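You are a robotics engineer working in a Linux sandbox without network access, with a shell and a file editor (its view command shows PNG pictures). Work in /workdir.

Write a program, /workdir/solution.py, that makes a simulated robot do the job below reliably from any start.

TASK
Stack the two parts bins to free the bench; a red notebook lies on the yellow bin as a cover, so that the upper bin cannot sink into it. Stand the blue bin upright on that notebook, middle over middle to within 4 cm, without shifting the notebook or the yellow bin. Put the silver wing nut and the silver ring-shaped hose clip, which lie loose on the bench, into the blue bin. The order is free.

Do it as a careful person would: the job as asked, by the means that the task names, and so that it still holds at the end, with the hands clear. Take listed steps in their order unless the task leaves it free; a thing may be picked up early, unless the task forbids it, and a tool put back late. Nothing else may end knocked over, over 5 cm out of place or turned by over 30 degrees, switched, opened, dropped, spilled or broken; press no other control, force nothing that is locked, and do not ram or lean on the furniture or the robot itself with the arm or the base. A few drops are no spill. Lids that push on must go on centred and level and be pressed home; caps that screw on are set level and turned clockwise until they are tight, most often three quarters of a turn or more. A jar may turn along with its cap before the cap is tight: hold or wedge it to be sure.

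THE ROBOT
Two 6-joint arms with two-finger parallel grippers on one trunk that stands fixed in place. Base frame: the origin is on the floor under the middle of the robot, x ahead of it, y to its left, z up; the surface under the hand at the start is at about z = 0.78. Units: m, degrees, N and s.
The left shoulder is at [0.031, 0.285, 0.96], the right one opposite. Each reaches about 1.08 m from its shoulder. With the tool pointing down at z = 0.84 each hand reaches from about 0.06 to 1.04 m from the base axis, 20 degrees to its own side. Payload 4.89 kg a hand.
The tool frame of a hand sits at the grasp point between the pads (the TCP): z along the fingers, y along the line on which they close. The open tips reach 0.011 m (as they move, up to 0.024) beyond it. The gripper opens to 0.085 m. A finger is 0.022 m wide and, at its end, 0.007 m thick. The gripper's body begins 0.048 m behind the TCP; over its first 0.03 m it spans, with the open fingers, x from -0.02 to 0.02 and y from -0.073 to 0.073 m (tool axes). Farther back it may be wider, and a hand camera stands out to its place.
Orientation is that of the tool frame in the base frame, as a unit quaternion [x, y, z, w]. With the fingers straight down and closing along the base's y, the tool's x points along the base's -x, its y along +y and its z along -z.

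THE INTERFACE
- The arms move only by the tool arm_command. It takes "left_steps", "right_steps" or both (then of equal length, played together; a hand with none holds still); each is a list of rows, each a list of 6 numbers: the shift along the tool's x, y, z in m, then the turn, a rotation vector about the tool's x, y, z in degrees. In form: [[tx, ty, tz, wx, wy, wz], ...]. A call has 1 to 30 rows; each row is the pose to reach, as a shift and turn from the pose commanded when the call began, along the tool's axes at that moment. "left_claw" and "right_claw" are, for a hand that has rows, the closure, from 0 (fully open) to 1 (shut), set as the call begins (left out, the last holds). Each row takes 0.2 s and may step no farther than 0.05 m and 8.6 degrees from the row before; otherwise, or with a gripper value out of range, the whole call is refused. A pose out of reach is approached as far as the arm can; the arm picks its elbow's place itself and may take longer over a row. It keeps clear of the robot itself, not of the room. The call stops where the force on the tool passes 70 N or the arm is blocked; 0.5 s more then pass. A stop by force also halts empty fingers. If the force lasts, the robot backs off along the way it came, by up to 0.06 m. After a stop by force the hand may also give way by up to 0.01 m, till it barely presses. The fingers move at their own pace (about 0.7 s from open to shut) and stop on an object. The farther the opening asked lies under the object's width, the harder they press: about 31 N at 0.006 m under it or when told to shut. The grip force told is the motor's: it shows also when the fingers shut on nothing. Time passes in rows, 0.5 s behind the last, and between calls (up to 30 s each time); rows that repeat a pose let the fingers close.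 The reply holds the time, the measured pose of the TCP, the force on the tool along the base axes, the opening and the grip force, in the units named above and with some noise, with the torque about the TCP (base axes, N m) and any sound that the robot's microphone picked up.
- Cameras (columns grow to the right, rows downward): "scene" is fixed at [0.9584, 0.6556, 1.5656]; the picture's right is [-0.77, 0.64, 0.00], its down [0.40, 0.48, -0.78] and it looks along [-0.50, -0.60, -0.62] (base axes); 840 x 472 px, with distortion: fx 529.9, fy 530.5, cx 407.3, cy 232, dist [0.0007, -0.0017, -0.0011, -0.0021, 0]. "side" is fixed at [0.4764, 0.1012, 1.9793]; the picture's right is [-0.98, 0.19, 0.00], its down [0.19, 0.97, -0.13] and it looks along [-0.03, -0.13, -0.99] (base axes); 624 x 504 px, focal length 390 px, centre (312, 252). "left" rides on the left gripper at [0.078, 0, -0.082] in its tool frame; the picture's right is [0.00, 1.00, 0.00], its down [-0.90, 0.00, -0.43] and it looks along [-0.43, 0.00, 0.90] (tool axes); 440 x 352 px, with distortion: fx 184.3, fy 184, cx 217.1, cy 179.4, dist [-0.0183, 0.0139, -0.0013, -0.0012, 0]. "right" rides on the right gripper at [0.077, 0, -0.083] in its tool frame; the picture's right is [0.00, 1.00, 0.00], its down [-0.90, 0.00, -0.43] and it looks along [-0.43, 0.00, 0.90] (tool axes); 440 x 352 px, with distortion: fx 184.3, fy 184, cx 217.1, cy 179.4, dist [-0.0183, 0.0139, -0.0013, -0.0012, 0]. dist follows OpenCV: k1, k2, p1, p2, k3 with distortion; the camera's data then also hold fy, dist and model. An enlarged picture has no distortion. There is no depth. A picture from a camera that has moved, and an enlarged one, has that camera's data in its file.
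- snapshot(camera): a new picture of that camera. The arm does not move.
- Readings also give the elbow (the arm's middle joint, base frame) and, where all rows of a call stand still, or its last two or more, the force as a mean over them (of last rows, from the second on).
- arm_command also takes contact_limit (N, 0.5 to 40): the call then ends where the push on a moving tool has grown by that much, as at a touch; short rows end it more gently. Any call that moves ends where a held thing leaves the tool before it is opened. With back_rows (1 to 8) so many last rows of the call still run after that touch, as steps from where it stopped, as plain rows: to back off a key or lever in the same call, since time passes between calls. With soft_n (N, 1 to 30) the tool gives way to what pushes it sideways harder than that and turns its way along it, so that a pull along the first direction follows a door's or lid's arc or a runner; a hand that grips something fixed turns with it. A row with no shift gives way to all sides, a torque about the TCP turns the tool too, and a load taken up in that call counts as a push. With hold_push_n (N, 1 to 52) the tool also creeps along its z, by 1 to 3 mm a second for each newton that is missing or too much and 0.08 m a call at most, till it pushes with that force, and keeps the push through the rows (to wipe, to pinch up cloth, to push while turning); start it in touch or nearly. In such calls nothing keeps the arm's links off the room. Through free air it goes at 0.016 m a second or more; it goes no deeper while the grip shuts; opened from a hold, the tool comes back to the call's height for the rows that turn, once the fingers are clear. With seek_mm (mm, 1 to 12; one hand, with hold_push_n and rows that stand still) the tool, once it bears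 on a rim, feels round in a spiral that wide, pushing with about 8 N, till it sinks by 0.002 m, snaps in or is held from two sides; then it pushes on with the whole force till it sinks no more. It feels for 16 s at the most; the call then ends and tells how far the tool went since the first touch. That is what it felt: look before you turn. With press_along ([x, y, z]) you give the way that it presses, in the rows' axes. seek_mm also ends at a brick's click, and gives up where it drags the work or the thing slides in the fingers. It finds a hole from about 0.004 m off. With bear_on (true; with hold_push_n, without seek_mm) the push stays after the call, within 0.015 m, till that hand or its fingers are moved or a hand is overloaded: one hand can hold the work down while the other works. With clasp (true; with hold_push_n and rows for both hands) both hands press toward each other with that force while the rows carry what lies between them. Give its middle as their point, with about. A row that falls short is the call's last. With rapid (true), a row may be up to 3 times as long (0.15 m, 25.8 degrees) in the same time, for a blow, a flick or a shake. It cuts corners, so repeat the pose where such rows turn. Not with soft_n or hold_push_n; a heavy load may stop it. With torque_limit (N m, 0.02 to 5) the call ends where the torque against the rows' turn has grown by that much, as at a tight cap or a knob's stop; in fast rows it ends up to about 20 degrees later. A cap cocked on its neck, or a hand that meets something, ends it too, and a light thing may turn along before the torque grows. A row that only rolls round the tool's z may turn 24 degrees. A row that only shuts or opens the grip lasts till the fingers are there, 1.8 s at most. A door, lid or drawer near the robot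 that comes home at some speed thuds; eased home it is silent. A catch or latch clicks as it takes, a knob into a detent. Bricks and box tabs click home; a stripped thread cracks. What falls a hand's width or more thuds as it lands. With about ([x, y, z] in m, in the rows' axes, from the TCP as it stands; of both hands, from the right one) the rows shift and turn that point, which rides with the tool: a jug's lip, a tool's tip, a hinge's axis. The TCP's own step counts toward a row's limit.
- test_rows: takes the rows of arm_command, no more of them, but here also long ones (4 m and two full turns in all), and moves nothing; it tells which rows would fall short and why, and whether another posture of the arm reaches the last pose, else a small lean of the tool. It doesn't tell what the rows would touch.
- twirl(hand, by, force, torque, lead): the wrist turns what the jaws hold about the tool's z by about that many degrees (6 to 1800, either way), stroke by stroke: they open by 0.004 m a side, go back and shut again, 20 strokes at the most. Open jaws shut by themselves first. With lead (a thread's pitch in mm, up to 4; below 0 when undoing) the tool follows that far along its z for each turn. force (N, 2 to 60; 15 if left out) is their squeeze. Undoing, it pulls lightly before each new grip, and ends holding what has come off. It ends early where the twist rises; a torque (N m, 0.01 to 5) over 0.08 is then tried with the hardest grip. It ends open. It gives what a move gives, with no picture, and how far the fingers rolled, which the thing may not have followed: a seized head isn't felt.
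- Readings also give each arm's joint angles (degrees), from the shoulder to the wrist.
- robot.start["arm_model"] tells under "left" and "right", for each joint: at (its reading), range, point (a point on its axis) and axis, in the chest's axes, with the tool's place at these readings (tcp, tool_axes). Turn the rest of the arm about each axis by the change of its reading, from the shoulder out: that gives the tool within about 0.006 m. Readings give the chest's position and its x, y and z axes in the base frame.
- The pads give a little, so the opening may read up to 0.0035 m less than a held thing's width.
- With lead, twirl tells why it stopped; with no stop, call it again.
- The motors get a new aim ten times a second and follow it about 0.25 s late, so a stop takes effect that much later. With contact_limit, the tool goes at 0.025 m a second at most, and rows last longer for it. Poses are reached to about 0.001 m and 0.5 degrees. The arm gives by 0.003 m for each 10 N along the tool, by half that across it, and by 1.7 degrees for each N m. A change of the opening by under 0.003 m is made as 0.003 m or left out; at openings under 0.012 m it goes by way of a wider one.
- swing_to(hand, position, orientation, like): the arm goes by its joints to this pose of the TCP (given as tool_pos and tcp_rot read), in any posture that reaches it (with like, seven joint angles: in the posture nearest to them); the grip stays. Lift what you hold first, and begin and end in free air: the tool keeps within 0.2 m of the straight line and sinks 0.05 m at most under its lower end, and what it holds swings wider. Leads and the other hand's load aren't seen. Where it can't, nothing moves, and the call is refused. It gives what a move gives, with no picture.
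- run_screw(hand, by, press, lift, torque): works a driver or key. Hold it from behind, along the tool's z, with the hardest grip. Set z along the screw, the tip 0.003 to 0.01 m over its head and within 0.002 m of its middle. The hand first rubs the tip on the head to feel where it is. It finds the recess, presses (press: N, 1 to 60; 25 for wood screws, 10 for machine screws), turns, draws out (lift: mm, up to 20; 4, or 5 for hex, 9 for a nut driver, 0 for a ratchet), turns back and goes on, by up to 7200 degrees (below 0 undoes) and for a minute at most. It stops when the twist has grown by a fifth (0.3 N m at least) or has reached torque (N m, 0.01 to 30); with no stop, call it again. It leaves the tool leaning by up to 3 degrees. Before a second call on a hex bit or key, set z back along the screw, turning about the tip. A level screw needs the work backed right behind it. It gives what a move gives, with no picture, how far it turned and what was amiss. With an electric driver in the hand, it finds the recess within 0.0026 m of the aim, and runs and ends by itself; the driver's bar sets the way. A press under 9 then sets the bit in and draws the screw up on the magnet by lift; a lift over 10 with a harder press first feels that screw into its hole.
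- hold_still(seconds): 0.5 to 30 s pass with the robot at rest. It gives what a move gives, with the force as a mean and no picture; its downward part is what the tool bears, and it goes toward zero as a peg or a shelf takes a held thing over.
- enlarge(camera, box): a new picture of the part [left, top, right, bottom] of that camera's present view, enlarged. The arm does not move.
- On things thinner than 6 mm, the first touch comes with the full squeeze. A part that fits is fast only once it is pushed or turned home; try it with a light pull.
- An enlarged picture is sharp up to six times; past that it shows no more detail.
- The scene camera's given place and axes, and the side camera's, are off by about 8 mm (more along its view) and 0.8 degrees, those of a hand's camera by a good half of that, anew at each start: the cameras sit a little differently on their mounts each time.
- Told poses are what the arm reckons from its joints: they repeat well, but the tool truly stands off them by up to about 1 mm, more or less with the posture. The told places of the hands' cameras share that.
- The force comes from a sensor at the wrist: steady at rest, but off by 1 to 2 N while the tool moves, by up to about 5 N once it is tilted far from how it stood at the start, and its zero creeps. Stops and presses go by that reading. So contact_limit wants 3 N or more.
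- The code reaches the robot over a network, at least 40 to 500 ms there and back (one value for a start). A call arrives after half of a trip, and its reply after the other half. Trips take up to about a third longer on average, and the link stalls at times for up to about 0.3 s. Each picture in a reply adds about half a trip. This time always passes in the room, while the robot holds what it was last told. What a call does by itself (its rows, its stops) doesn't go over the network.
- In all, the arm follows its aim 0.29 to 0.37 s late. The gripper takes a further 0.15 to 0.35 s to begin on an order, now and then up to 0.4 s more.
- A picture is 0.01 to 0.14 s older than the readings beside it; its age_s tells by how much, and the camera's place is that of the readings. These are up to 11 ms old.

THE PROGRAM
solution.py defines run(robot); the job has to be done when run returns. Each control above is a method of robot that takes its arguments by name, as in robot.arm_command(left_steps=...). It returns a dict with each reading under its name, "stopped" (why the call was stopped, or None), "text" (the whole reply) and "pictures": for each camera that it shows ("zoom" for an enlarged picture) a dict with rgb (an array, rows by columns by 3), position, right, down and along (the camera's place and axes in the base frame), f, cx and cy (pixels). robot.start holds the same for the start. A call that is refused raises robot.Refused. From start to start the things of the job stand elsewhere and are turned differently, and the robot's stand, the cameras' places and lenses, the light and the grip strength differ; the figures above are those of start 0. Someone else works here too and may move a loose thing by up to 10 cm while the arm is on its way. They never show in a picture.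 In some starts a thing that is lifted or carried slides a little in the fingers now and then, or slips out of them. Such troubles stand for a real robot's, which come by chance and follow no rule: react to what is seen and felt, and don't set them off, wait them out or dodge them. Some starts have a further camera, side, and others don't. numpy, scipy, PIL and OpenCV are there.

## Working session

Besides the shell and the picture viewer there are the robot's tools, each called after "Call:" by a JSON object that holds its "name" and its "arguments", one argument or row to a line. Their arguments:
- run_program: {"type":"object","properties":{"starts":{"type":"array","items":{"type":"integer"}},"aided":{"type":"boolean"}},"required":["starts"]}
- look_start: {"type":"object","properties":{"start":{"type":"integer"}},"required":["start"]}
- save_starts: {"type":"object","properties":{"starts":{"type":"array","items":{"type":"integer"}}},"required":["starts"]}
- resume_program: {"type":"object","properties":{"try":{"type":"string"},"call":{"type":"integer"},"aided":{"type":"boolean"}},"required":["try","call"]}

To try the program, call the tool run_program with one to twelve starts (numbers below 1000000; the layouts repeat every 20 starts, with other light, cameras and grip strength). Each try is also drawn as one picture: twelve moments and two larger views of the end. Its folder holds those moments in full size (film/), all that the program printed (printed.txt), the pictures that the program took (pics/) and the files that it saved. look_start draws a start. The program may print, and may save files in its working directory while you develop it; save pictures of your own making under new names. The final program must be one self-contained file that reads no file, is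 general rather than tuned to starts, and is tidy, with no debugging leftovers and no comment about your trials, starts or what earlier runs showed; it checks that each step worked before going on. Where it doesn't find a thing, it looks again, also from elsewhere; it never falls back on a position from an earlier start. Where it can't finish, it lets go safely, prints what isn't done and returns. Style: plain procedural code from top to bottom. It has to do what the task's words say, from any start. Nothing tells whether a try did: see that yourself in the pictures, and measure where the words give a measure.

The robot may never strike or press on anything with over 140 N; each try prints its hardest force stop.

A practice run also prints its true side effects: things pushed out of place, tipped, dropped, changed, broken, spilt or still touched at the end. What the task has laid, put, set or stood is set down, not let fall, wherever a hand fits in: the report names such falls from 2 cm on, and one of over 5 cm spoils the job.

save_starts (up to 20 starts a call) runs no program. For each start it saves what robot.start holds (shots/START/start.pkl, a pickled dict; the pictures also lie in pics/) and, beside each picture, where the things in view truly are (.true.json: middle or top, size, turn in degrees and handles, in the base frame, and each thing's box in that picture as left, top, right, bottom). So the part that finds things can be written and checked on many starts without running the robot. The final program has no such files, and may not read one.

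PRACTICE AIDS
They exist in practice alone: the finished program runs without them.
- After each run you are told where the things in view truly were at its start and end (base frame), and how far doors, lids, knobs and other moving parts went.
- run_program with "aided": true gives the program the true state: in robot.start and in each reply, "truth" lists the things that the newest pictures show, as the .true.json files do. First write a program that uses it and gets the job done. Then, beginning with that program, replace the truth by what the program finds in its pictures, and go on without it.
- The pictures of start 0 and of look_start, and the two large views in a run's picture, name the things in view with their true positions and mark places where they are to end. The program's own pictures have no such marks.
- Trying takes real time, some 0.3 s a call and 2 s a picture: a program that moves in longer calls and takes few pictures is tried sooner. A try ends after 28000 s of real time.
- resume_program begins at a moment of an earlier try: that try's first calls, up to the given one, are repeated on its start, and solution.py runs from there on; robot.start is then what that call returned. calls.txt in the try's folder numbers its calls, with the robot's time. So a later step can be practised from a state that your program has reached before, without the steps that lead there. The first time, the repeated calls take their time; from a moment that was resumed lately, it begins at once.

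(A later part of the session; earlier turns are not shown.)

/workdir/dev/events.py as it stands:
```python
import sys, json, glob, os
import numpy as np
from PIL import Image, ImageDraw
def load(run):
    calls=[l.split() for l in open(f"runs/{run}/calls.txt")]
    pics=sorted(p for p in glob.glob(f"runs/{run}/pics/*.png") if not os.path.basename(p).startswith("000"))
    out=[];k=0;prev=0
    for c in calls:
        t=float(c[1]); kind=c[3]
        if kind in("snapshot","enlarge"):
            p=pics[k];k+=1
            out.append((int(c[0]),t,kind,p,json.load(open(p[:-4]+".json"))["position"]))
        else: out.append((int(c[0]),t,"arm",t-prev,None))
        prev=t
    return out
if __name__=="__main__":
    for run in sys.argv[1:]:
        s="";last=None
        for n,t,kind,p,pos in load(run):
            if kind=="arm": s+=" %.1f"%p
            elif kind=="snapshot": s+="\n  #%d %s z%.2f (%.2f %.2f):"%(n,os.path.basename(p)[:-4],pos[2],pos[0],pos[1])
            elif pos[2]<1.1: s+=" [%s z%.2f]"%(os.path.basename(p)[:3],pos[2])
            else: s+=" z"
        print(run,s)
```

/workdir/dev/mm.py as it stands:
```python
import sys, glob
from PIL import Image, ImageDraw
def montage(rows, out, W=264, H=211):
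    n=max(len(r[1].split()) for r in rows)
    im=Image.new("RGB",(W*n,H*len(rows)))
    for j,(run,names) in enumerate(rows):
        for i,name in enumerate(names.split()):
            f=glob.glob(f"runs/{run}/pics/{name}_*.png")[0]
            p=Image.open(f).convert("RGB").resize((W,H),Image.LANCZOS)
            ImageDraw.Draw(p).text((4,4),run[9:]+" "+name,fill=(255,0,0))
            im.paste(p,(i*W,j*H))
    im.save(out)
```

View /tmp/m5.png

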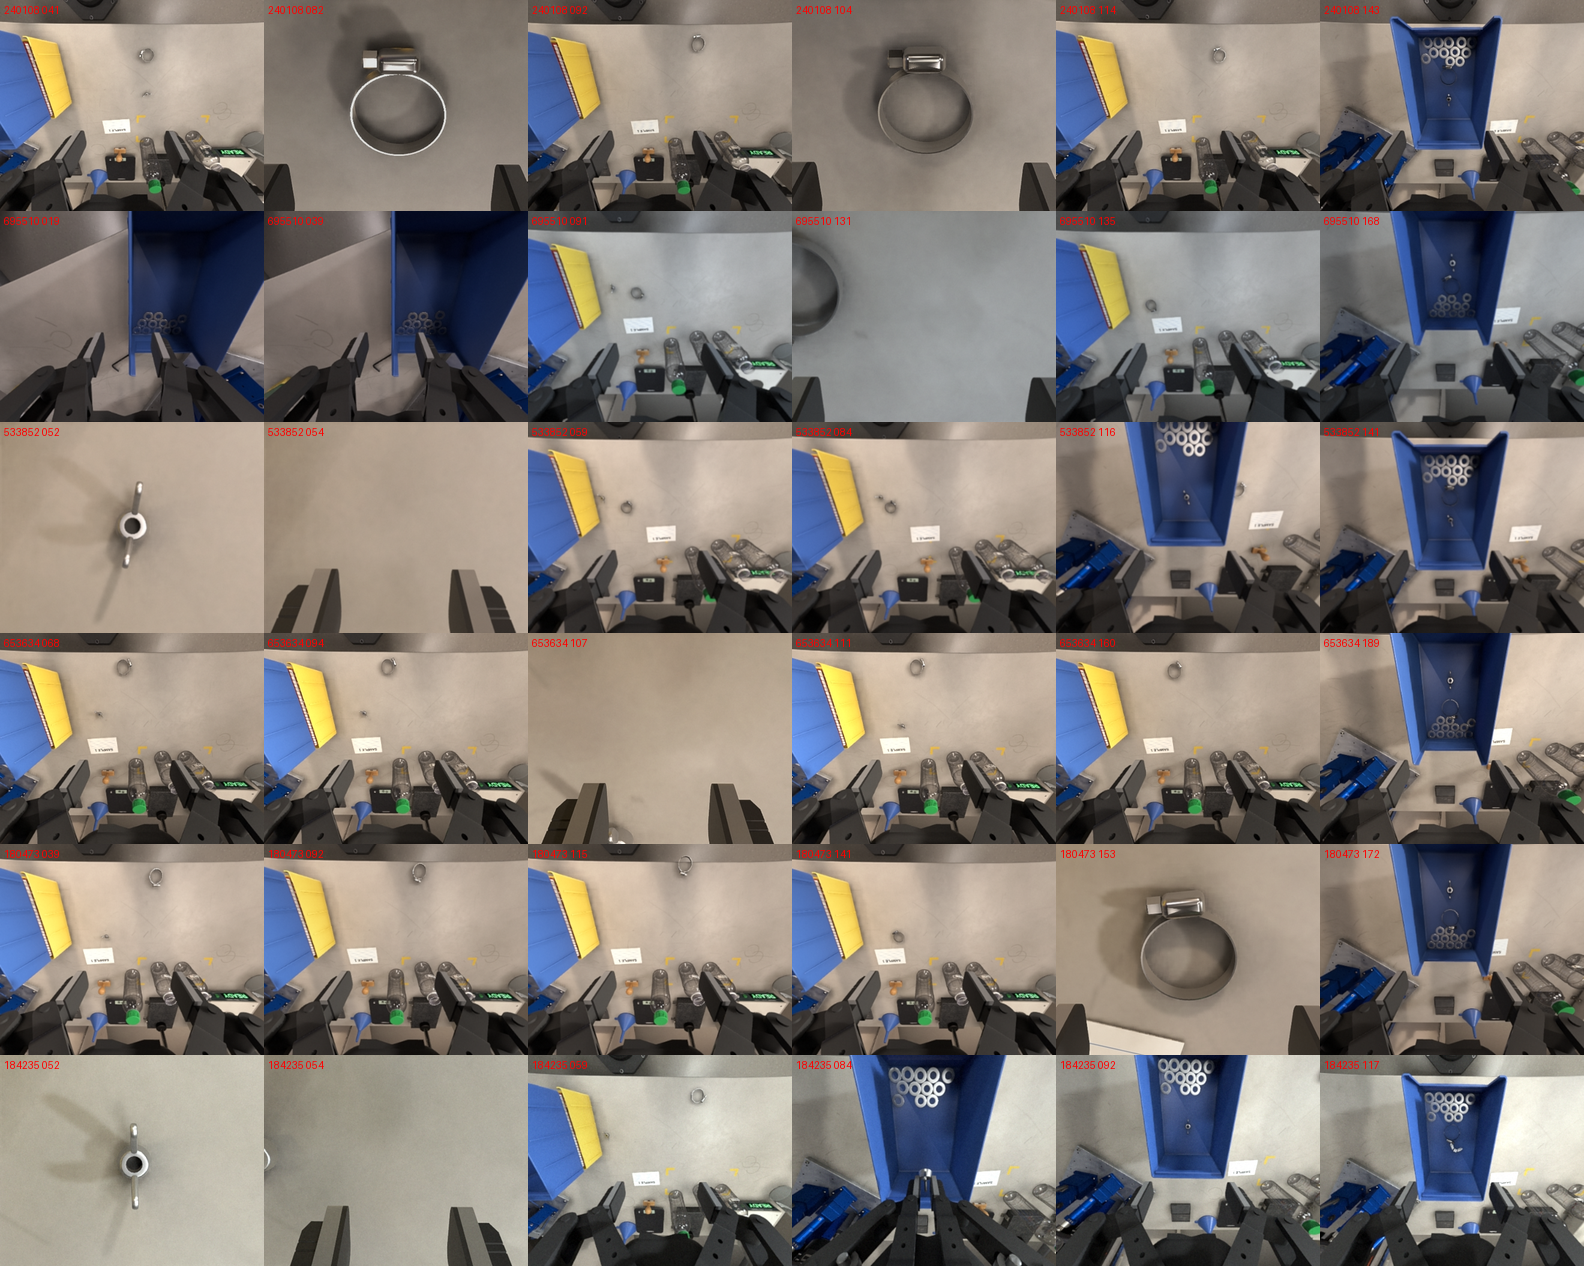

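Call:
{"name": "run_program", "arguments": {
  "starts": [312607,803365,843942,184156,959543,745071,55544,516419,974717,112260]
}}

```text
start 312607: the program ran to its end; ended at 264 s after 100 calls; force stops 0; side effects: none; picture: runs/030_start312607/film.png
truly, at the start (base frame, m): bin of washers middle [0.643, -0.515, 0.842], turned -57.0 degrees; notebook middle [0.68, -0.05, 0.911], turned -90.0 degrees; wing nut middle [0.729, 0.051, 0.79], turned -2.0 degrees; hose clip middle [0.546, 0.383, 0.786], turned -93.0 degrees
truly, at the end (base frame, m): bin of washers middle [0.685, -0.048, 0.98], turned -90.0 degrees; notebook middle [0.68, -0.05, 0.911], turned -90.0 degrees; wing nut middle [0.728, -0.049, 0.931], turned 0.0 degrees; hose clip middle [0.661, -0.049, 0.929], turned -93.0 degrees
truly, parts that move: clamp lever turns from 0 (shut) to 75 (open) degrees: 0 at the start, 0 to 0 on the way, 0 at the end; front hold-down finger turns from 0 (shut) to 80 (open) degrees: 0 at the start, 0 to 0 on the way, 0 at the end; black star knob turns from 0 (shut) to 270 (open) degrees: 0 at the start, 0 to 0 on the way, 0 at the end; brass thumb screw turns from 0 (shut) to 360 (open) degrees: 0 at the start, 0 to 0 on the way, 0 at the end
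Done: the blue bin stands on the notebook, with the wing nut and the hose clip in it.

start 803365: the program ran to its end; ended at 671 s after 259 calls; force stops 0; side effects: none; picture: runs/030_start803365/film.png
truly, at the start (base frame, m): bin of washers middle [0.717, -0.317, 0.842], turned 100.0 degrees; notebook middle [0.68, 0.0, 0.911], turned -90.0 degrees; wing nut middle [0.561, 0.152, 0.79], turned -33.0 degrees; hose clip middle [0.641, 0.279, 0.786], turned 80.0 degrees; bolt middle [0.601, 0.039, 0.793], turned -90.0 degrees; bolt middle [0.623, 0.039, 0.793], turned -90.0 degrees; bolt middle [0.601, -0.021, 0.793], turned -90.0 degrees; bolt middle [0.644, 0.039, 0.793], turned 90.0 degrees; bin of fixture bolts middle [0.68, 0.0, 0.842], turned -90.0 degrees; bolt middle [0.623, -0.021, 0.793], turned 90.0 degrees
truly, at the end (base frame, m): bin of washers middle [0.681, 0.0, 0.98], turned 90.0 degrees; notebook middle [0.68, 0.0, 0.911], turned -90.0 degrees; wing nut middle [0.641, -0.002, 0.927], turned 178.0 degrees; hose clip middle [0.706, 0.0, 0.93], turned 81.0 degrees
truly, parts that move: clamp lever turns from 0 (shut) to 75 (open) degrees: 0 at the start, 0 to 0 on the way, 0 at the end; black star knob turns from 0 (shut) to 270 (open) degrees: 0 at the start, 0 to 0 on the way, 0 at the end; front hold-down finger turns from 0 (shut) to 80 (open) degrees: 0 at the start, 0 to 0 on the way, 0 at the end; front probe tip slides from 0 (shut) to 4 (open) mm: 3.2 at the start, 3.2 to 3.2 on the way, 3.2 at the end; brass thumb screw turns from 0 (shut) to 360 (open) degrees: 0 at the start, 0 to 0 on the way, 0 at the end
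Done: the blue bin stands on the notebook, with the wing nut and the hose clip in it.

start 843942: the program ran to its end; ended at 290 s after 104 calls; force stops 0; side effects: none; picture: runs/030_start843942/film.png
truly, at the start (base frame, m): bin of washers middle [0.595, -0.472, 0.842], turned 59.0 degrees; notebook middle [0.63, 0.0, 0.911], turned -90.0 degrees; wing nut middle [0.614, 0.11, 0.79], turned 15.0 degrees; hose clip middle [0.534, 0.15, 0.786], turned -58.0 degrees; bolt middle [0.53, 0.039, 0.793], turned 90.0 degrees; bolt middle [0.551, 0.039, 0.793], turned -90.0 degrees; bolt middle [0.551, -0.021, 0.793], turned -90.0 degrees
truly, at the end (base frame, m): bin of washers middle [0.625, -0.002, 0.98], turned 90.0 degrees; notebook middle [0.63, 0.0, 0.911], turned -90.0 degrees; wing nut middle [0.585, -0.001, 0.931], turned 180.0 degrees; hose clip middle [0.643, 0.002, 0.928], turned -114.0 degrees
truly, parts that move: clamp lever turns from 0 (shut) to 75 (open) degrees: 0 at the start, 0 to 0 on the way, 0 at the end; front hold-down finger turns from 0 (shut) to 80 (open) degrees: 0 at the start, 0 to 0 on the way, 0 at the end; brass thumb screw turns from 0 (shut) to 360 (open) degrees: 0 at the start, 0 to 0 on the way, 0 at the end; black star knob turns from 0 (shut) to 270 (open) degrees: 0 at the start, 0 to 0 on the way, 0 at the end
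Done: the blue bin stands on the notebook, with the wing nut and the hose clip in it.

start 184156: the program ran to its end; ended at 518 s after 183 calls; force stops 0; side effects: none; picture: runs/030_start184156/film.png
truly, at the start (base frame, m): bin of washers middle [0.608, -0.333, 0.842], turned 24.0 degrees; notebook middle [0.58, 0.0, 0.911], turned -90.0 degrees; wing nut middle [0.507, 0.185, 0.79], turned 70.0 degrees; hose clip middle [0.588, 0.41, 0.786], turned -111.0 degrees; bin of fixture bolts middle [0.58, 0.0, 0.842], turned -90.0 degrees; washer middle [0.605, -0.397, 0.785], turned 77.0 degrees; washer middle [0.627, -0.387, 0.785], turned -39.0 degrees; clamp lever middle [0.824, -0.445, 0.954], turned to 0.0 degrees (shut 0.0, open 75.0); bolt middle [0.479, -0.021, 0.793], turned 90.0 degrees; washer middle [0.6, -0.421, 0.785], turned -26.0 degrees; bolt middle [0.501, -0.021, 0.793], turned -90.0 degrees; washer middle [0.625, -0.412, 0.785], turned -179.0 degrees; washer middle [0.649, -0.399, 0.785], turned 174.0 degrees
truly, at the end (base frame, m): bin of washers middle [0.578, 0.001, 0.98], turned 90.0 degrees; notebook middle [0.58, 0.0, 0.911], turned -90.0 degrees; wing nut middle [0.545, 0.001, 0.931], turned -2.0 degrees; hose clip middle [0.604, 0.0, 0.929], turned 88.0 degrees; bottle cap middle [0.85, 0.439, 1.0], turned -60.0 degrees; clamp lever middle [0.824, -0.445, 0.954], turned to 0.0 degrees (shut 0.0, open 75.0)
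truly, parts that move: clamp lever turns from 0 (shut) to 75 (open) degrees: 0 at the start, 0 to 0 on the way, 0 at the end; front hold-down finger turns from 0 (shut) to 80 (open) degrees: 0 at the start, 0 to 0 on the way, 0 at the end; front probe tip slides from 0 (shut) to 4 (open) mm: 3.2 at the start, 3.2 to 3.2 on the way, 3.2 at the end; black star knob turns from 0 (shut) to 270 (open) degrees: 0 at the start, 0 to 0 on the way, 0 at the end
Done: the blue bin stands on the notebook, with the wing nut and the hose clip in it.

start 959543: the program ran to its end; ended at 183 s after 81 calls; force stops 0; side effects: none; picture: runs/030_start959543/film.png
truly, at the start (base frame, m): bin of washers middle [0.658, -0.415, 0.842], turned -42.0 degrees; notebook middle [0.63, 0.0, 0.911], turned -90.0 degrees; wing nut middle [0.557, 0.114, 0.79], turned 36.0 degrees; hose clip middle [0.658, 0.361, 0.786], turned 57.0 degrees; bolt middle [0.53, 0.039, 0.793], turned 90.0 degrees; bolt middle [0.551, 0.039, 0.793], turned -90.0 degrees; bin of fixture bolts middle [0.63, 0.0, 0.842], turned -90.0 degrees; bolt middle [0.551, -0.021, 0.793], turned -90.0 degrees; washer middle [0.574, -0.443, 0.785], turned -92.0 degrees; washer middle [0.551, -0.451, 0.785], turned -55.0 degrees; washer middle [0.598, -0.439, 0.785], turned 11.0 degrees
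truly, at the end (base frame, m): bin of washers middle [0.634, 0.003, 0.98], turned -90.0 degrees; notebook middle [0.63, 0.0, 0.911], turned -90.0 degrees; wing nut middle [0.667, 0.002, 0.931], turned 162.0 degrees; hose clip middle [0.62, 0.001, 0.928], turned 72.0 degrees
truly, parts that move: clamp lever turns from 0 (shut) to 75 (open) degrees: 0 at the start, 0 to 0 on the way, 0 at the end; front hold-down finger turns from 0 (shut) to 80 (open) degrees: 0 at the start, 0 to 0 on the way, 0 at the end; black star knob turns from 0 (shut) to 270 (open) degrees: 0 at the start, 0 to 0 on the way, 0 at the end; brass thumb screw turns from 0 (shut) to 360 (open) degrees: 0 at the start, 0 to 0 on the way, 0 at the end; front probe tip slides from 0 (shut) to 4 (open) mm: 3.2 at the start, 3.2 to 3.2 on the way, 3.2 at the end
Done: the blue bin stands on the notebook, with the wing nut and the hose clip in it.

start 745071: the program ran to its end; ended at 232 s after 99 calls; force stops 0; side effects: none; picture: runs/030_start745071/film.png
truly, at the start (base frame, m): bin of washers middle [0.601, -0.416, 0.842], turned -173.0 degrees; notebook middle [0.58, -0.05, 0.911], turned -90.0 degrees; wing nut middle [0.593, 0.372, 0.79], turned -107.0 degrees; hose clip middle [0.475, 0.481, 0.786], turned -58.0 degrees; bin of fixture bolts middle [0.58, -0.05, 0.842], turned -90.0 degrees; bolt middle [0.479, -0.071, 0.793], turned 90.0 degrees; washer middle [0.591, -0.318, 0.785], turned -111.0 degrees; washer middle [0.567, -0.321, 0.785], turned 58.0 degrees; washer middle [0.621, -0.315, 0.785], turned 17.0 degrees; washer middle [0.541, -0.324, 0.785], turned -68.0 degrees; bolt middle [0.674, -0.071, 0.793], turned -90.0 degrees; washer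 middle [0.608, -0.336, 0.785], turned -17.0 degrees; washer middle [0.581, -0.341, 0.785], turned -24.0 degrees; washer middle [0.557, -0.344, 0.785], turned 156.0 degrees; washer middle [0.635, -0.335, 0.785], turned 136.0 degrees; bottle cap middle [0.85, 0.43, 1.0], turned -60.0 degrees
truly, at the end (base frame, m): bin of washers middle [0.58, -0.05, 0.98], turned -90.0 degrees; notebook middle [0.58, -0.05, 0.911], turned -90.0 degrees; wing nut middle [0.622, -0.05, 0.931], turned -179.0 degrees; hose clip middle [0.555, -0.051, 0.929], turned -88.0 degrees; bottle cap middle [0.85, 0.43, 1.0], turned -60.0 degrees; washer middle [0.517, -0.106, 0.923], turned 36.0 degrees; washer middle [0.482, -0.099, 0.923], turned 16.0 degrees
truly, parts that move: clamp lever turns from 0 (shut) to 75 (open) degrees: 0 at the start, 0 to 0 on the way, 0 at the end; front hold-down finger turns from 0 (shut) to 80 (open) degrees: 0 at the start, 0 to 0 on the way, 0 at the end; black star knob turns from 0 (shut) to 270 (open) degrees: 0 at the start, 0 to 0 on the way, 0 at the end; brass thumb screw turns from 0 (shut) to 360 (open) degrees: 0 at the start, 0 to 0 on the way, 0 at the end; front probe tip slides from 0 (shut) to 4 (open) mm: 3.2 at the start, 3.2 to 3.2 on the way, 3.2 at the end
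Done: the blue bin stands on the notebook, with the wing nut and the hose clip in it.

start 55544: the program ran to its end; ended at 191 s after 80 calls; force stops 0; side effects: none; picture: runs/030_start55544/film.png
truly, at the start (base frame, m): bin of washers middle [0.697, -0.234, 0.842], turned -116.0 degrees; notebook middle [0.63, 0.05, 0.911], turned -90.0 degrees; wing nut middle [0.661, 0.451, 0.79], turned 137.0 degrees; hose clip middle [0.566, 0.363, 0.786], turned 23.0 degrees; bottle cap middle [0.82, 0.46, 1.0], turned -60.0 degrees; tall bottle middle [0.82, 0.46, 0.893], turned -60.0 degrees
truly, at the end (base frame, m): bin of washers middle [0.633, 0.049, 0.98], turned -90.0 degrees; notebook middle [0.63, 0.05, 0.911], turned -90.0 degrees; wing nut middle [0.676, 0.049, 0.931], turned -180.0 degrees; hose clip middle [0.619, 0.047, 0.928], turned 72.0 degrees; bottle cap middle [0.82, 0.46, 1.0], turned -60.0 degrees
truly, parts that move: clamp lever turns from 0 (shut) to 75 (open) degrees: 0 at the start, 0 to 0 on the way, 0 at the end; black star knob turns from 0 (shut) to 270 (open) degrees: 0 at the start, 0 to 0 on the way, 0 at the end; front probe tip slides from 0 (shut) to 4 (open) mm: 3.2 at the start, 3.2 to 3.2 on the way, 3.2 at the end; front hold-down finger turns from 0 (shut) to 80 (open) degrees: 0 at the start, 0 to 0 on the way, 0 at the end; brass thumb screw turns from 0 (shut) to 360 (open) degrees: 0 at the start, 0 to 0 on the way, 0 at the end; left probe tip slides from 0 (shut) to 4 (open) mm: 3 at the start, 3 to 3 on the way, 3 at the end
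Done: the blue bin stands on the notebook, with the wing nut and the hose clip in it.

start 516419: the program ran to its end; ended at 193 s after 83 calls; force stops 0; side effects: none; picture: runs/030_start516419/film.png
truly, at the start (base frame, m): bin of washers middle [0.556, -0.385, 0.842], turned 130.0 degrees; notebook middle [0.58, 0.0, 0.911], turned -90.0 degrees; wing nut middle [0.506, 0.293, 0.79], turned -44.0 degrees; hose clip middle [0.521, 0.156, 0.786], turned 68.0 degrees; washer middle [0.569, -0.301, 0.785], turned -104.0 degrees; washer middle [0.592, -0.308, 0.785], turned 100.0 degrees; washer middle [0.616, -0.304, 0.785], turned 1.0 degrees; washer middle [0.608, -0.327, 0.785], turned -81.0 degrees; washer middle [0.603, -0.351, 0.785], turned 67.0 degrees
truly, at the end (base frame, m): bin of washers middle [0.586, 0.002, 0.98], turned 90.0 degrees; notebook middle [0.58, 0.0, 0.911], turned -90.0 degrees; wing nut middle [0.546, 0.002, 0.931], turned 179.0 degrees; hose clip middle [0.606, 0.0, 0.928], turned -71.0 degrees; clamp lever middle [0.824, -0.445, 0.954], turned to 0.0 degrees (shut 0.0, open 75.0)
truly, parts that move: clamp lever turns from 0 (shut) to 75 (open) degrees: 0 at the start, 0 to 0 on the way, 0 at the end; front probe tip slides from 0 (shut) to 4 (open) mm: 3.2 at the start, 3.2 to 3.2 on the way, 3.2 at the end; front hold-down finger turns from 0 (shut) to 80 (open) degrees: 0 at the start, 0 to 0 on the way, 0 at the end; black star knob turns from 0 (shut) to 270 (open) degrees: 0 at the start, 0 to 0 on the way, 0 at the end; brass thumb screw turns from 0 (shut) to 360 (open) degrees: 0 at the start, 0 to 0 on the way, 0 at the end
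Done: the blue bin stands on the notebook, with the wing nut and the hose clip in it.

start 974717: the program ran to its end; ended at 493 s after 181 calls; force stops 0; side effects: none; picture: runs/030_start974717/film.png
truly, at the start (base frame, m): bin of washers middle [0.607, -0.325, 0.842], turned 68.0 degrees; notebook middle [0.58, 0.05, 0.911], turned -90.0 degrees; wing nut middle [0.425, 0.364, 0.79], turned 59.0 degrees; hose clip middle [0.557, 0.326, 0.786], turned 7.0 degrees; clamp lever middle [0.824, -0.395, 0.954], turned to 0.0 degrees (shut 0.0, open 75.0); bin of fixture bolts middle [0.58, 0.05, 0.842], turned -90.0 degrees; black star knob middle [0.869, -0.377, 0.96], turned to 0.0 degrees (shut 0.0, open 270.0); bolt middle [0.48, 0.089, 0.793], turned 90.0 degrees; brass thumb screw middle [0.836, -0.403, 0.921], turned to 0.0 degrees (shut 0.0, open 360.0); washer middle [0.687, -0.297, 0.785], turned -167.0 degrees; front hold-down finger middle [0.896, -0.42, 1.019], turned to 0.0 degrees (shut 0.0, open 80.0); washer middle [0.658, -0.351, 0.785], turned 5.0 degrees; washer middle [0.692, -0.321, 0.785], turned 38.0 degrees; washer middle [0.649, -0.373, 0.785], turned 121.0 degrees; washer middle [0.682, -0.344, 0.785], turned -143.0 degrees; front probe tip middle [0.925, -0.354, 1.004], slid to 0.0032 (shut 0.0, open 0.004)
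truly, at the end (base frame, m): bin of washers middle [0.578, 0.049, 0.98], turned 90.0 degrees; notebook middle [0.58, 0.05, 0.911], turned -90.0 degrees; wing nut middle [0.54, 0.048, 0.931], turned 180.0 degrees; hose clip middle [0.606, 0.047, 0.93], turned 73.0 degrees; bottle cap middle [0.85, 0.502, 1.0], turned -60.0 degrees
truly, parts that move: clamp lever turns from 0 (shut) to 75 (open) degrees: 0 at the start, 0 to 0 on the way, 0 at the end; black star knob turns from 0 (shut) to 270 (open) degrees: 0 at the start, 0 to 0 on the way, 0 at the end; brass thumb screw turns from 0 (shut) to 360 (open) degrees: 0 at the start, 0 to 0 on the way, 0 at the end; front hold-down finger turns from 0 (shut) to 80 (open) degrees: 0 at the start, 0 to 0 on the way, 0 at the end; front probe tip slides from 0 (shut) to 4 (open) mm: 3.2 at the start, 3.2 to 3.2 on the way, 3.2 at the end
Done: the blue bin stands on the notebook, with the wing nut and the hose clip in it.

start 112260: the program ran to its end; ended at 213 s after 94 calls; force stops 0; side effects: none; picture: runs/030_start112260/film.png
truly, at the start (base frame, m): bin of washers middle [0.615, -0.291, 0.842], turned -125.0 degrees; notebook middle [0.63, 0.05, 0.911], turned -90.0 degrees; wing nut middle [0.493, 0.428, 0.79], turned -142.0 degrees; hose clip middle [0.555, 0.26, 0.786], turned -25.0 degrees; bolt middle [0.551, 0.089, 0.793], turned -90.0 degrees; bin of fixture bolts middle [0.63, 0.05, 0.842], turned -90.0 degrees; bolt middle [0.53, 0.089, 0.793], turned 90.0 degrees
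truly, at the end (base frame, m): bin of washers middle [0.629, 0.049, 0.98], turned -90.0 degrees; notebook middle [0.63, 0.05, 0.911], turned -90.0 degrees; wing nut middle [0.67, 0.048, 0.931], turned -180.0 degrees; hose clip middle [0.603, 0.05, 0.93], turned -92.0 degrees; washer middle [0.531, 0.104, 0.923], turned -103.0 degrees
truly, parts that move: clamp lever turns from 0 (shut) to 75 (open) degrees: 0 at the start, 0 to 0 on the way, 0 at the end; black star knob turns from 0 (shut) to 270 (open) degrees: 0 at the start, 0 to 0 on the way, 0 at the end; front hold-down finger turns from 0 (shut) to 80 (open) degrees: 0 at the start, 0 to 0 on the way, 0 at the end; brass thumb screw turns from 0 (shut) to 360 (open) degrees: 0 at the start, 0 to 0 on the way, 0 at the end; front probe tip slides from 0 (shut) to 4 (open) mm: 3.2 at the start, 3.2 to 3.2 on the way, 3.2 at the end
Done: the blue bin stands on the notebook, with the wing nut and the hose clip in it.
```

```bash
cd /workdir && python3 dev/events.py 030_start803365 030_start184156 030_start974717 030_start312607 030_start843942 030_start745071 030_start112260 | grep -v -E "^  #(3|6|9|11) "
```

```text
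030_start803365  3.0 1.5
  #14 018_right z1.04 (0.66 -0.40): 1.7 1.3 3.7 1.9 1.4 1.3 3.7 3.4 4.8 1.5 1.5 3.3 3.8
  #28 036_left z1.27 (0.60 0.00): 3.6
  #30 039_left z1.22 (0.61 0.32): z z z z z 3.4 7.2 [051 z1.01] 4.0 [053 z0.93] 1.8 1.7 1.7 1.1 1.3 4.1 1.1 2.3 5.3
  #50 066_left z1.22 (0.61 0.32): z z z z z 3.3 7.2 [077 z1.02] 4.1 [080 z0.94] 1.8 1.7 1.7 1.1 5.5 2.0 1.1 1.3 3.7 3.8
  #71 093_left z1.22 (0.61 0.32): z z z z z 2.9 7.2 [103 z1.02] 4.1 [105 z0.94] 1.8 1.7 1.7 1.3 2.1 1.1 2.4 3.1
  #90 115_left z1.22 (0.61 0.32): z z z z z 4.2 7.3 [125 z1.02] 4.0 [128 z0.94] 1.8 1.7 1.8 1.1 4.7 4.7 2.9 2.3
  #109 138_left z1.17 (0.72 0.00): 1.6 3.5 1.1 1.7 2.3 4.0 3.9
  #117 147_left z1.22 (0.59 0.00): z 4.1 7.3 [152 z1.02] 4.1 [154 z0.94] 1.8 1.7 2.4 1.3 1.0 2.4 2.1
  #131 162_left z1.22 (0.61 0.32): z z z z z 2.1 7.3 [172 z1.02] 4.0 [174 z0.94] 1.8 1.7 2.1 1.1 1.7 1.1 2.3 1.3
  #150 184_left z1.22 (0.61 0.32): z z z z z 2.4 7.3 [193 z1.02] 4.0 [195 z0.94] 1.8 1.6 2.4 1.1 3.2 1.1 2.3 2.7
  #169 205_left z1.22 (0.61 0.32): z z z z z 2.1 7.3 [214 z1.02] 4.0 [217 z0.94] 1.8 1.7 2.1 1.1 2.9 1.1 2.3 3.5
  #188 226_left z1.22 (0.61 0.32): z z z z z 4.4 7.3 [235 z1.02] 4.0 [237 z0.94] 1.7 1.7 2.4 1.1 3.7 1.6 1.1 1.7 3.7 3.7
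  #209 249_left z1.22 (0.61 0.32): z z z z z 2.6 7.3 [258 z1.02] 4.0 [260 z0.94] 1.8 1.7 2.3 1.4 1.1 2.3 1.7
  #227 269_left z1.22 (0.61 0.32): z z z z z 2.7 7.2 [277 z1.02] 4.1 [280 z0.94] 1.8 1.8 2.4 1.1 0.9 3.5 3.5 2.9 2.3
  #247 290_left z1.17 (0.78 0.00): 1.6 3.5 1.2 1.5 2.2 4.0 3.9
  #255 299_left z1.22 (0.63 0.00): z 1.2
  #258 302_left z1.27 (0.60 0.00): 4.3
030_start184156  2.9 1.9
  #14 018_right z1.04 (0.52 -0.31): 1.8 1.5 3.8 1.9 1.2 1.5 3.8 4.3 5.6 1.6 1.9 3.2 3.7
  #28 036_left z1.28 (0.54 0.00): 3.3
  #30 039_left z1.22 (0.51 0.32): z z z z z 6.0 7.3 [052 z1.02] 4.2 [054 z0.94] 2.0 1.9 1.6 1.3 1.0 3.1 3.0 1.8 1.2 1.1 3.8 3.9
  #53 071_left z1.22 (0.51 0.32): z z z z z 5.7 7.5 [083 z0.98] 4.2 [085 z0.91] 1.9 1.9 1.9 1.0 1.4 1.9 3.9 4.4
  #72 096_left z1.22 (0.51 0.32): z z z z z 3.2 7.3 [106 z1.02] 4.2 [108 z0.94] 2.0 1.9 1.7 1.3 1.2 2.5 1.8
  #90 117_left z1.22 (0.51 0.32): z z z z z 3.2 7.3 [127 z1.02] 4.3 [129 z0.94] 2.0 1.9 1.8 1.3 1.2 4.1 4.0 3.1 1.7 1.3 1.0 3.9 3.8
  #114 145_left z1.22 (0.51 0.32): z z z z z 4.4 8.2 [155 z0.94] 4.2 [157 z0.87] 2.0 1.9 1.8 1.3 1.4 4.1 4.0 3.1 2.6
  #134 168_left z1.17 (0.61 0.00): 1.8 3.3 1.2 1.9 2.5 3.8 4.0
  #142 177_left z1.22 (0.49 0.00): z 4.6 7.6 [182 z1.02] 4.2 [184 z0.94] 1.5 1.9 2.0
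  #152 188_left z1.22 (0.51 0.32): z z z z z 2.7 7.5 [197 z1.02] 4.1 [200 z0.94] 2.0 1.9 2.3 1.3 4.7 4.4 3.1 2.4
  #171 209_left z1.17 (0.68 0.00): 1.8 3.7 1.2 1.7 2.4 3.9 3.8
  #179 218_left z1.22 (0.55 0.00): z 1.4
  #182 221_left z1.28 (0.54 0.00): 4.3
030_start974717  2.5 1.5
  #14 018_right z1.04 (0.53 -0.37): 1.9 1.4 3.7 2.0 1.3 1.3 3.8 3.8 5.7 1.6 1.8 3.4 3.4
  #28 036_left z1.28 (0.54 0.05): 3.6
  #30 039_left z1.22 (0.51 0.37): z z z z z 4.2 7.3 [051 z1.02] 4.2 [053 z0.94] 1.9 1.8 1.8 1.2 4.7 4.8 3.0 2.3
  #49 065_left z1.17 (0.62 0.05): 1.7 3.6 1.2 1.4 2.3 4.0 4.0
  #57 075_left z1.22 (0.49 0.05): z 4.9 7.4 [080 z1.02] 4.0 [083 z0.94] 1.9 1.8 1.7 1.3 1.2 2.4 3.4
  #71 092_left z1.22 (0.51 0.37): z z z z z 4.3 7.4 [103 z1.02] 4.0 [105 z0.94] 1.9 1.8 2.4 1.2 0.6 1.2 2.3 3.9
  #90 115_left z1.22 (0.51 0.37): z z z z z 4.1 7.3 [125 z1.02] 4.1 [128 z0.94] 1.9 1.8 2.4 1.2 3.1 1.2 2.3 1.2
  #109 138_left z1.22 (0.51 0.37): z z z z z 2.7 7.3 [147 z1.02] 4.1 [150 z0.94] 1.9 1.8 2.4 1.1 4.4 3.4 1.2 2.4 5.8
  #129 161_left z1.22 (0.51 0.37): z z z z z 3.3 7.3 [170 z1.02] 4.1 [173 z0.94] 1.9 1.9 1.7 1.2 4.6 3.9 1.2 2.4 3.6 3.6
  #150 185_left z1.22 (0.51 0.37): z z z z z 2.5 7.4 [194 z1.02] 4.3 [196 z0.94] 1.9 1.7 2.4 1.2 4.2 4.2 2.9 2.4
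  #169 206_left z1.17 (0.68 0.05): 1.7 3.5 1.1 1.6 2.4 4.0 4.0
  #177 215_left z1.22 (0.55 0.05): z 1.3
  #180 218_left z1.28 (0.54 0.05): 4.2
030_start312607  3.3 2.0
  #14 019_right z1.04 (0.52 -0.51): 2.3 1.4 3.9 1.8 1.2 1.5 3.8 4.8 5.7 1.9 1.8 3.8 4.1
  #28 037_left z1.27 (0.60 -0.05): 3.6
  #30 040_left z1.22 (0.61 0.27): z z z z z 6.7 8.1 [053 z0.94] 4.2 [055 z0.87] 1.9 1.9 2.5 1.0 1.6 1.9 3.8 5.2
  #49 067_left z1.22 (0.61 0.27): z z z z z 3.8 7.3 [078 z1.02] 4.1 [080 z0.94] 2.0 1.8 1.9 1.2 1.2 1.1 3.0 2.7
  #68 090_left z1.17 (0.65 -0.05): 1.8 3.5 1.3 1.6 2.4 1.9
  #75 099_left z1.21 (0.63 -0.05): z 4.7 7.3 [104 z1.02] 4.2 [106 z0.94] 2.0 1.8 2.5 1.2 3.3 3.0 2.4
  #89 115_left z1.17 (0.59 -0.05): 1.8 3.6 1.2 1.7 2.4 1.9
  #96 123_left z1.22 (0.59 -0.05): z 1.4
  #99 126_left z1.27 (0.60 -0.05): 4.9
030_start843942  3.6 2.0
  #14 019_right z1.04 (0.51 -0.51): 2.0 1.6 4.3 2.3 1.4 1.6 4.1 4.8 6.0 2.0 2.0 3.6 3.9
  #28 038_left z1.28 (0.59 0.00): 3.9
  #30 041_left z1.22 (0.56 0.32): z z z z z 6.4 8.2 [053 z0.95] 4.5 [055 z0.89] 2.3 2.0 2.0 1.2 1.7 1.8 4.1 4.8
  #49 067_left z1.22 (0.56 0.32): z z z z z 3.5 7.5 [078 z1.02] 4.6 [080 z0.94] 2.2 2.1 2.0 1.4 1.4 4.2 4.3 3.2 2.6
  #69 092_left z1.17 (0.66 -0.00): 2.2 3.8 1.4 1.9 2.6 4.3 4.3
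  #77 102_left z1.22 (0.54 -0.00): z 6.6 7.9 [107 z1.00] 4.5 [109 z0.92] 2.2 2.0 2.7 1.4 1.5 3.3 3.2 2.7
  #92 119_left z1.17 (0.72 -0.00): 2.1 3.8 1.4 1.8 2.6 4.2 4.3
  #100 129_left z1.22 (0.60 -0.00): z 1.7
  #103 132_left z1.28 (0.59 0.00): 4.7
030_start745071  2.2 1.6
  #14 018_right z1.04 (0.52 -0.33): 1.9 1.3 3.8 1.9 1.4 1.4 3.7 4.4 5.7 1.7 1.8 2.9 3.8
  #28 036_left z1.28 (0.54 -0.05): 3.5
  #30 039_left z1.22 (0.51 0.27): z z z z z 4.7 7.3 [050 z1.02] 4.1 [052 z0.94] 1.9 1.7 1.8 1.2 3.3 3.0 2.3
  #48 062_left z1.17 (0.54 -0.05): 1.6 3.6 1.2 1.3 2.4 1.7
  #55 071_left z1.22 (0.57 -0.05): z 5.1 7.4 [076 z1.02] 4.1 [079 z0.94] 1.8 1.7 2.4 1.2 0.4 1.2 2.4 2.3
  #70 090_left z1.22 (0.51 0.27): z z z z z 3.0 7.3 [100 z1.02] 4.0 [102 z0.94] 2.0 1.8 2.4 1.1 3.8 3.0 2.3
  #88 111_left z1.17 (0.48 -0.05): 1.9 3.6 1.3 1.5 2.4 1.8
  #95 119_left z1.22 (0.51 -0.05): z 1.3
  #98 123_left z1.28 (0.54 -0.05): 4.6
030_start112260  2.3 1.9
  #14 018_right z1.04 (0.50 -0.30): 1.6 1.3 3.7 1.9 1.1 1.3 3.6 3.5 5.7 1.9 1.7 3.5 3.4
  #28 036_left z1.28 (0.59 0.05): 3.2
  #30 039_left z1.22 (0.56 0.37): z z z z z 3.3 7.2 [051 z1.02] 4.1 [053 z0.94] 1.4 1.7 2.1
  #44 058_left z1.22 (0.56 0.37): z z z z z 3.4 7.1 [069 z1.02] 4.0 [071 z0.94] 1.8 1.7 1.6 1.1 3.5 2.9 2.3
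  #62 081_left z1.17 (0.59 0.05): 1.5 3.5 1.1 1.5 2.3 1.7
  #69 089_left z1.22 (0.62 0.05): z 4.1 7.3 [094 z1.02] 3.9 [097 z0.94] 1.7 2.0 2.4 1.0 3.2 2.8 2.5
  #83 106_left z1.17 (0.53 0.05): 1.6 3.5 1.1 1.5 2.3 1.7
  #90 114_left z1.22 (0.56 0.05): z 1.2
  #93 117_left z1.28 (0.59 0.05): 3.8
```

View /workdir/runs/030_start803365/film.png

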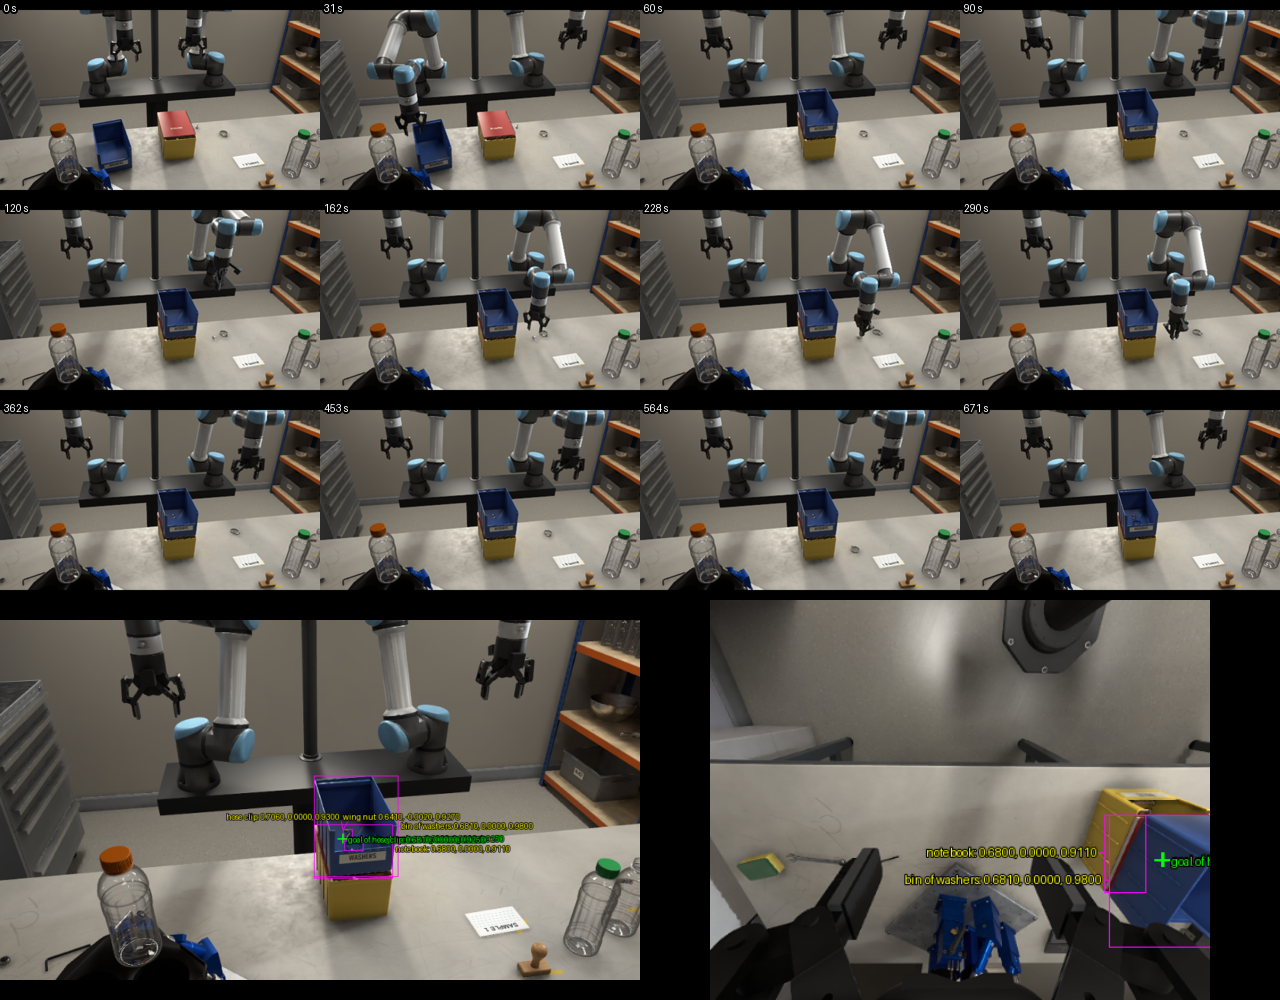

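```bash
cd /workdir && python3 - <<'E'
import sys, glob, os; sys.path.insert(0,'/workdir/dev')
from mm import montage
from events import load
from PIL import Image, ImageDraw
runs=["030_start%d"%s for s in (312607, 803365, 843942, 184156, 959543, 745071, 55544, 516419, 974717, 112260)]
W,H=316,253
im=Image.new("RGB",(W*5,H*2))
for i,r in enumerate(runs):
    f=[e[3] for e in load(r) if e[2]=="snapshot"][-2]
    p=Image.open(f).convert("RGB").crop((90,0,350,208)).resize((W,H),Image.LANCZOS)
    ImageDraw.Draw(p).text((4,4),r[9:],fill=(255,0,0)); im.paste(p,((i%5)*W,(i//5)*H))
im.save("/tmp/m6.png")
montage([("030_start803365","039 066 093 115 162 184 205 226 249 269"),
("030_start184156","039 071 096 117 145 184 188"),
("030_start974717","039 092 115 138 161 185"),],"/tmp/m7.png",W=176,H=141)
montage([("030_start745071","039 079 090"),("030_start112260","051 053 058")],"/tmp/m8.png",W=176,H=141)
a,b=Image.open("/tmp/m7.png"),Image.open("/tmp/m8.png")
a.paste(b,(176*7,141)); a.save("/tmp/m7.png")
E
md5sum solution.py runs/030_start112260/solution.py runs/029_start240108/solution.py; ls /workdir
```

```text
99b167d8b3e444c0959b1caccf21d614  solution.py
99b167d8b3e444c0959b1caccf21d614  runs/030_start112260/solution.py
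99b167d8b3e444c0959b1caccf21d614  runs/029_start240108/solution.py
dev
pics
runs
shots
solution.py
start0
```

View /tmp/m6.png

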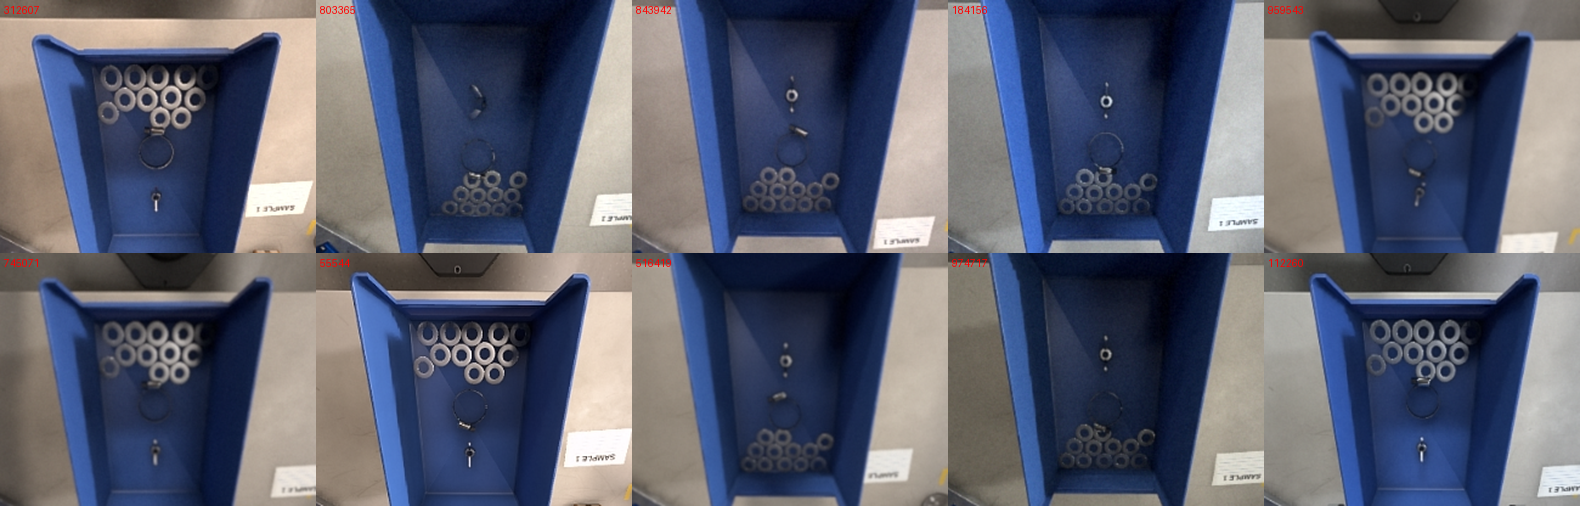

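View /tmp/m7.png

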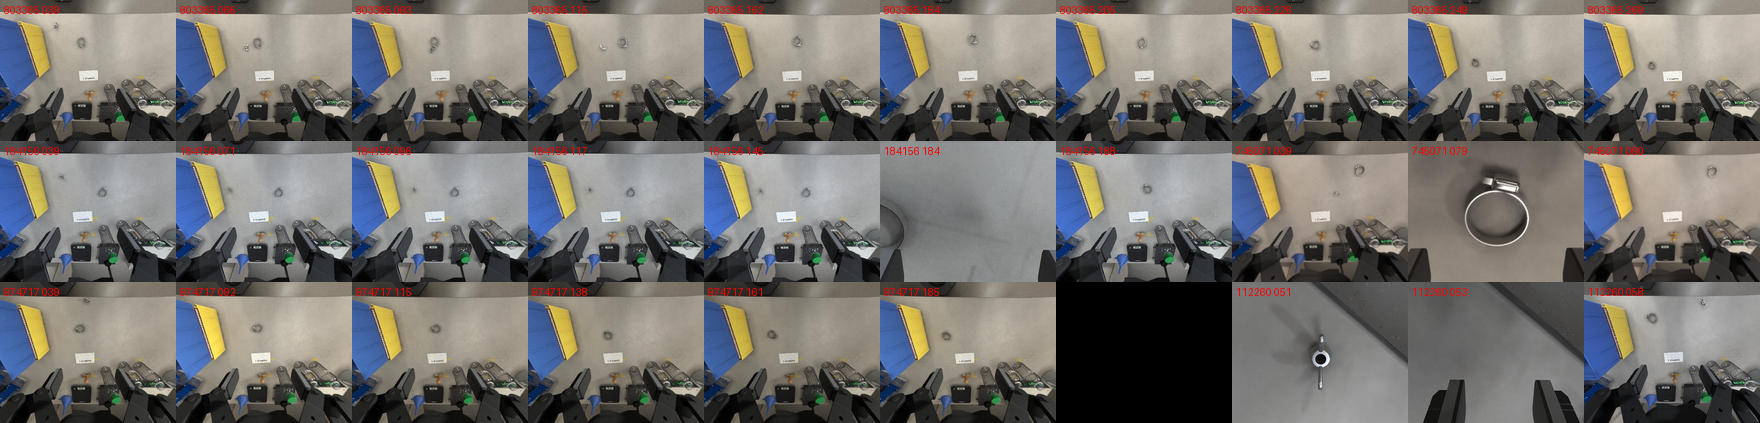

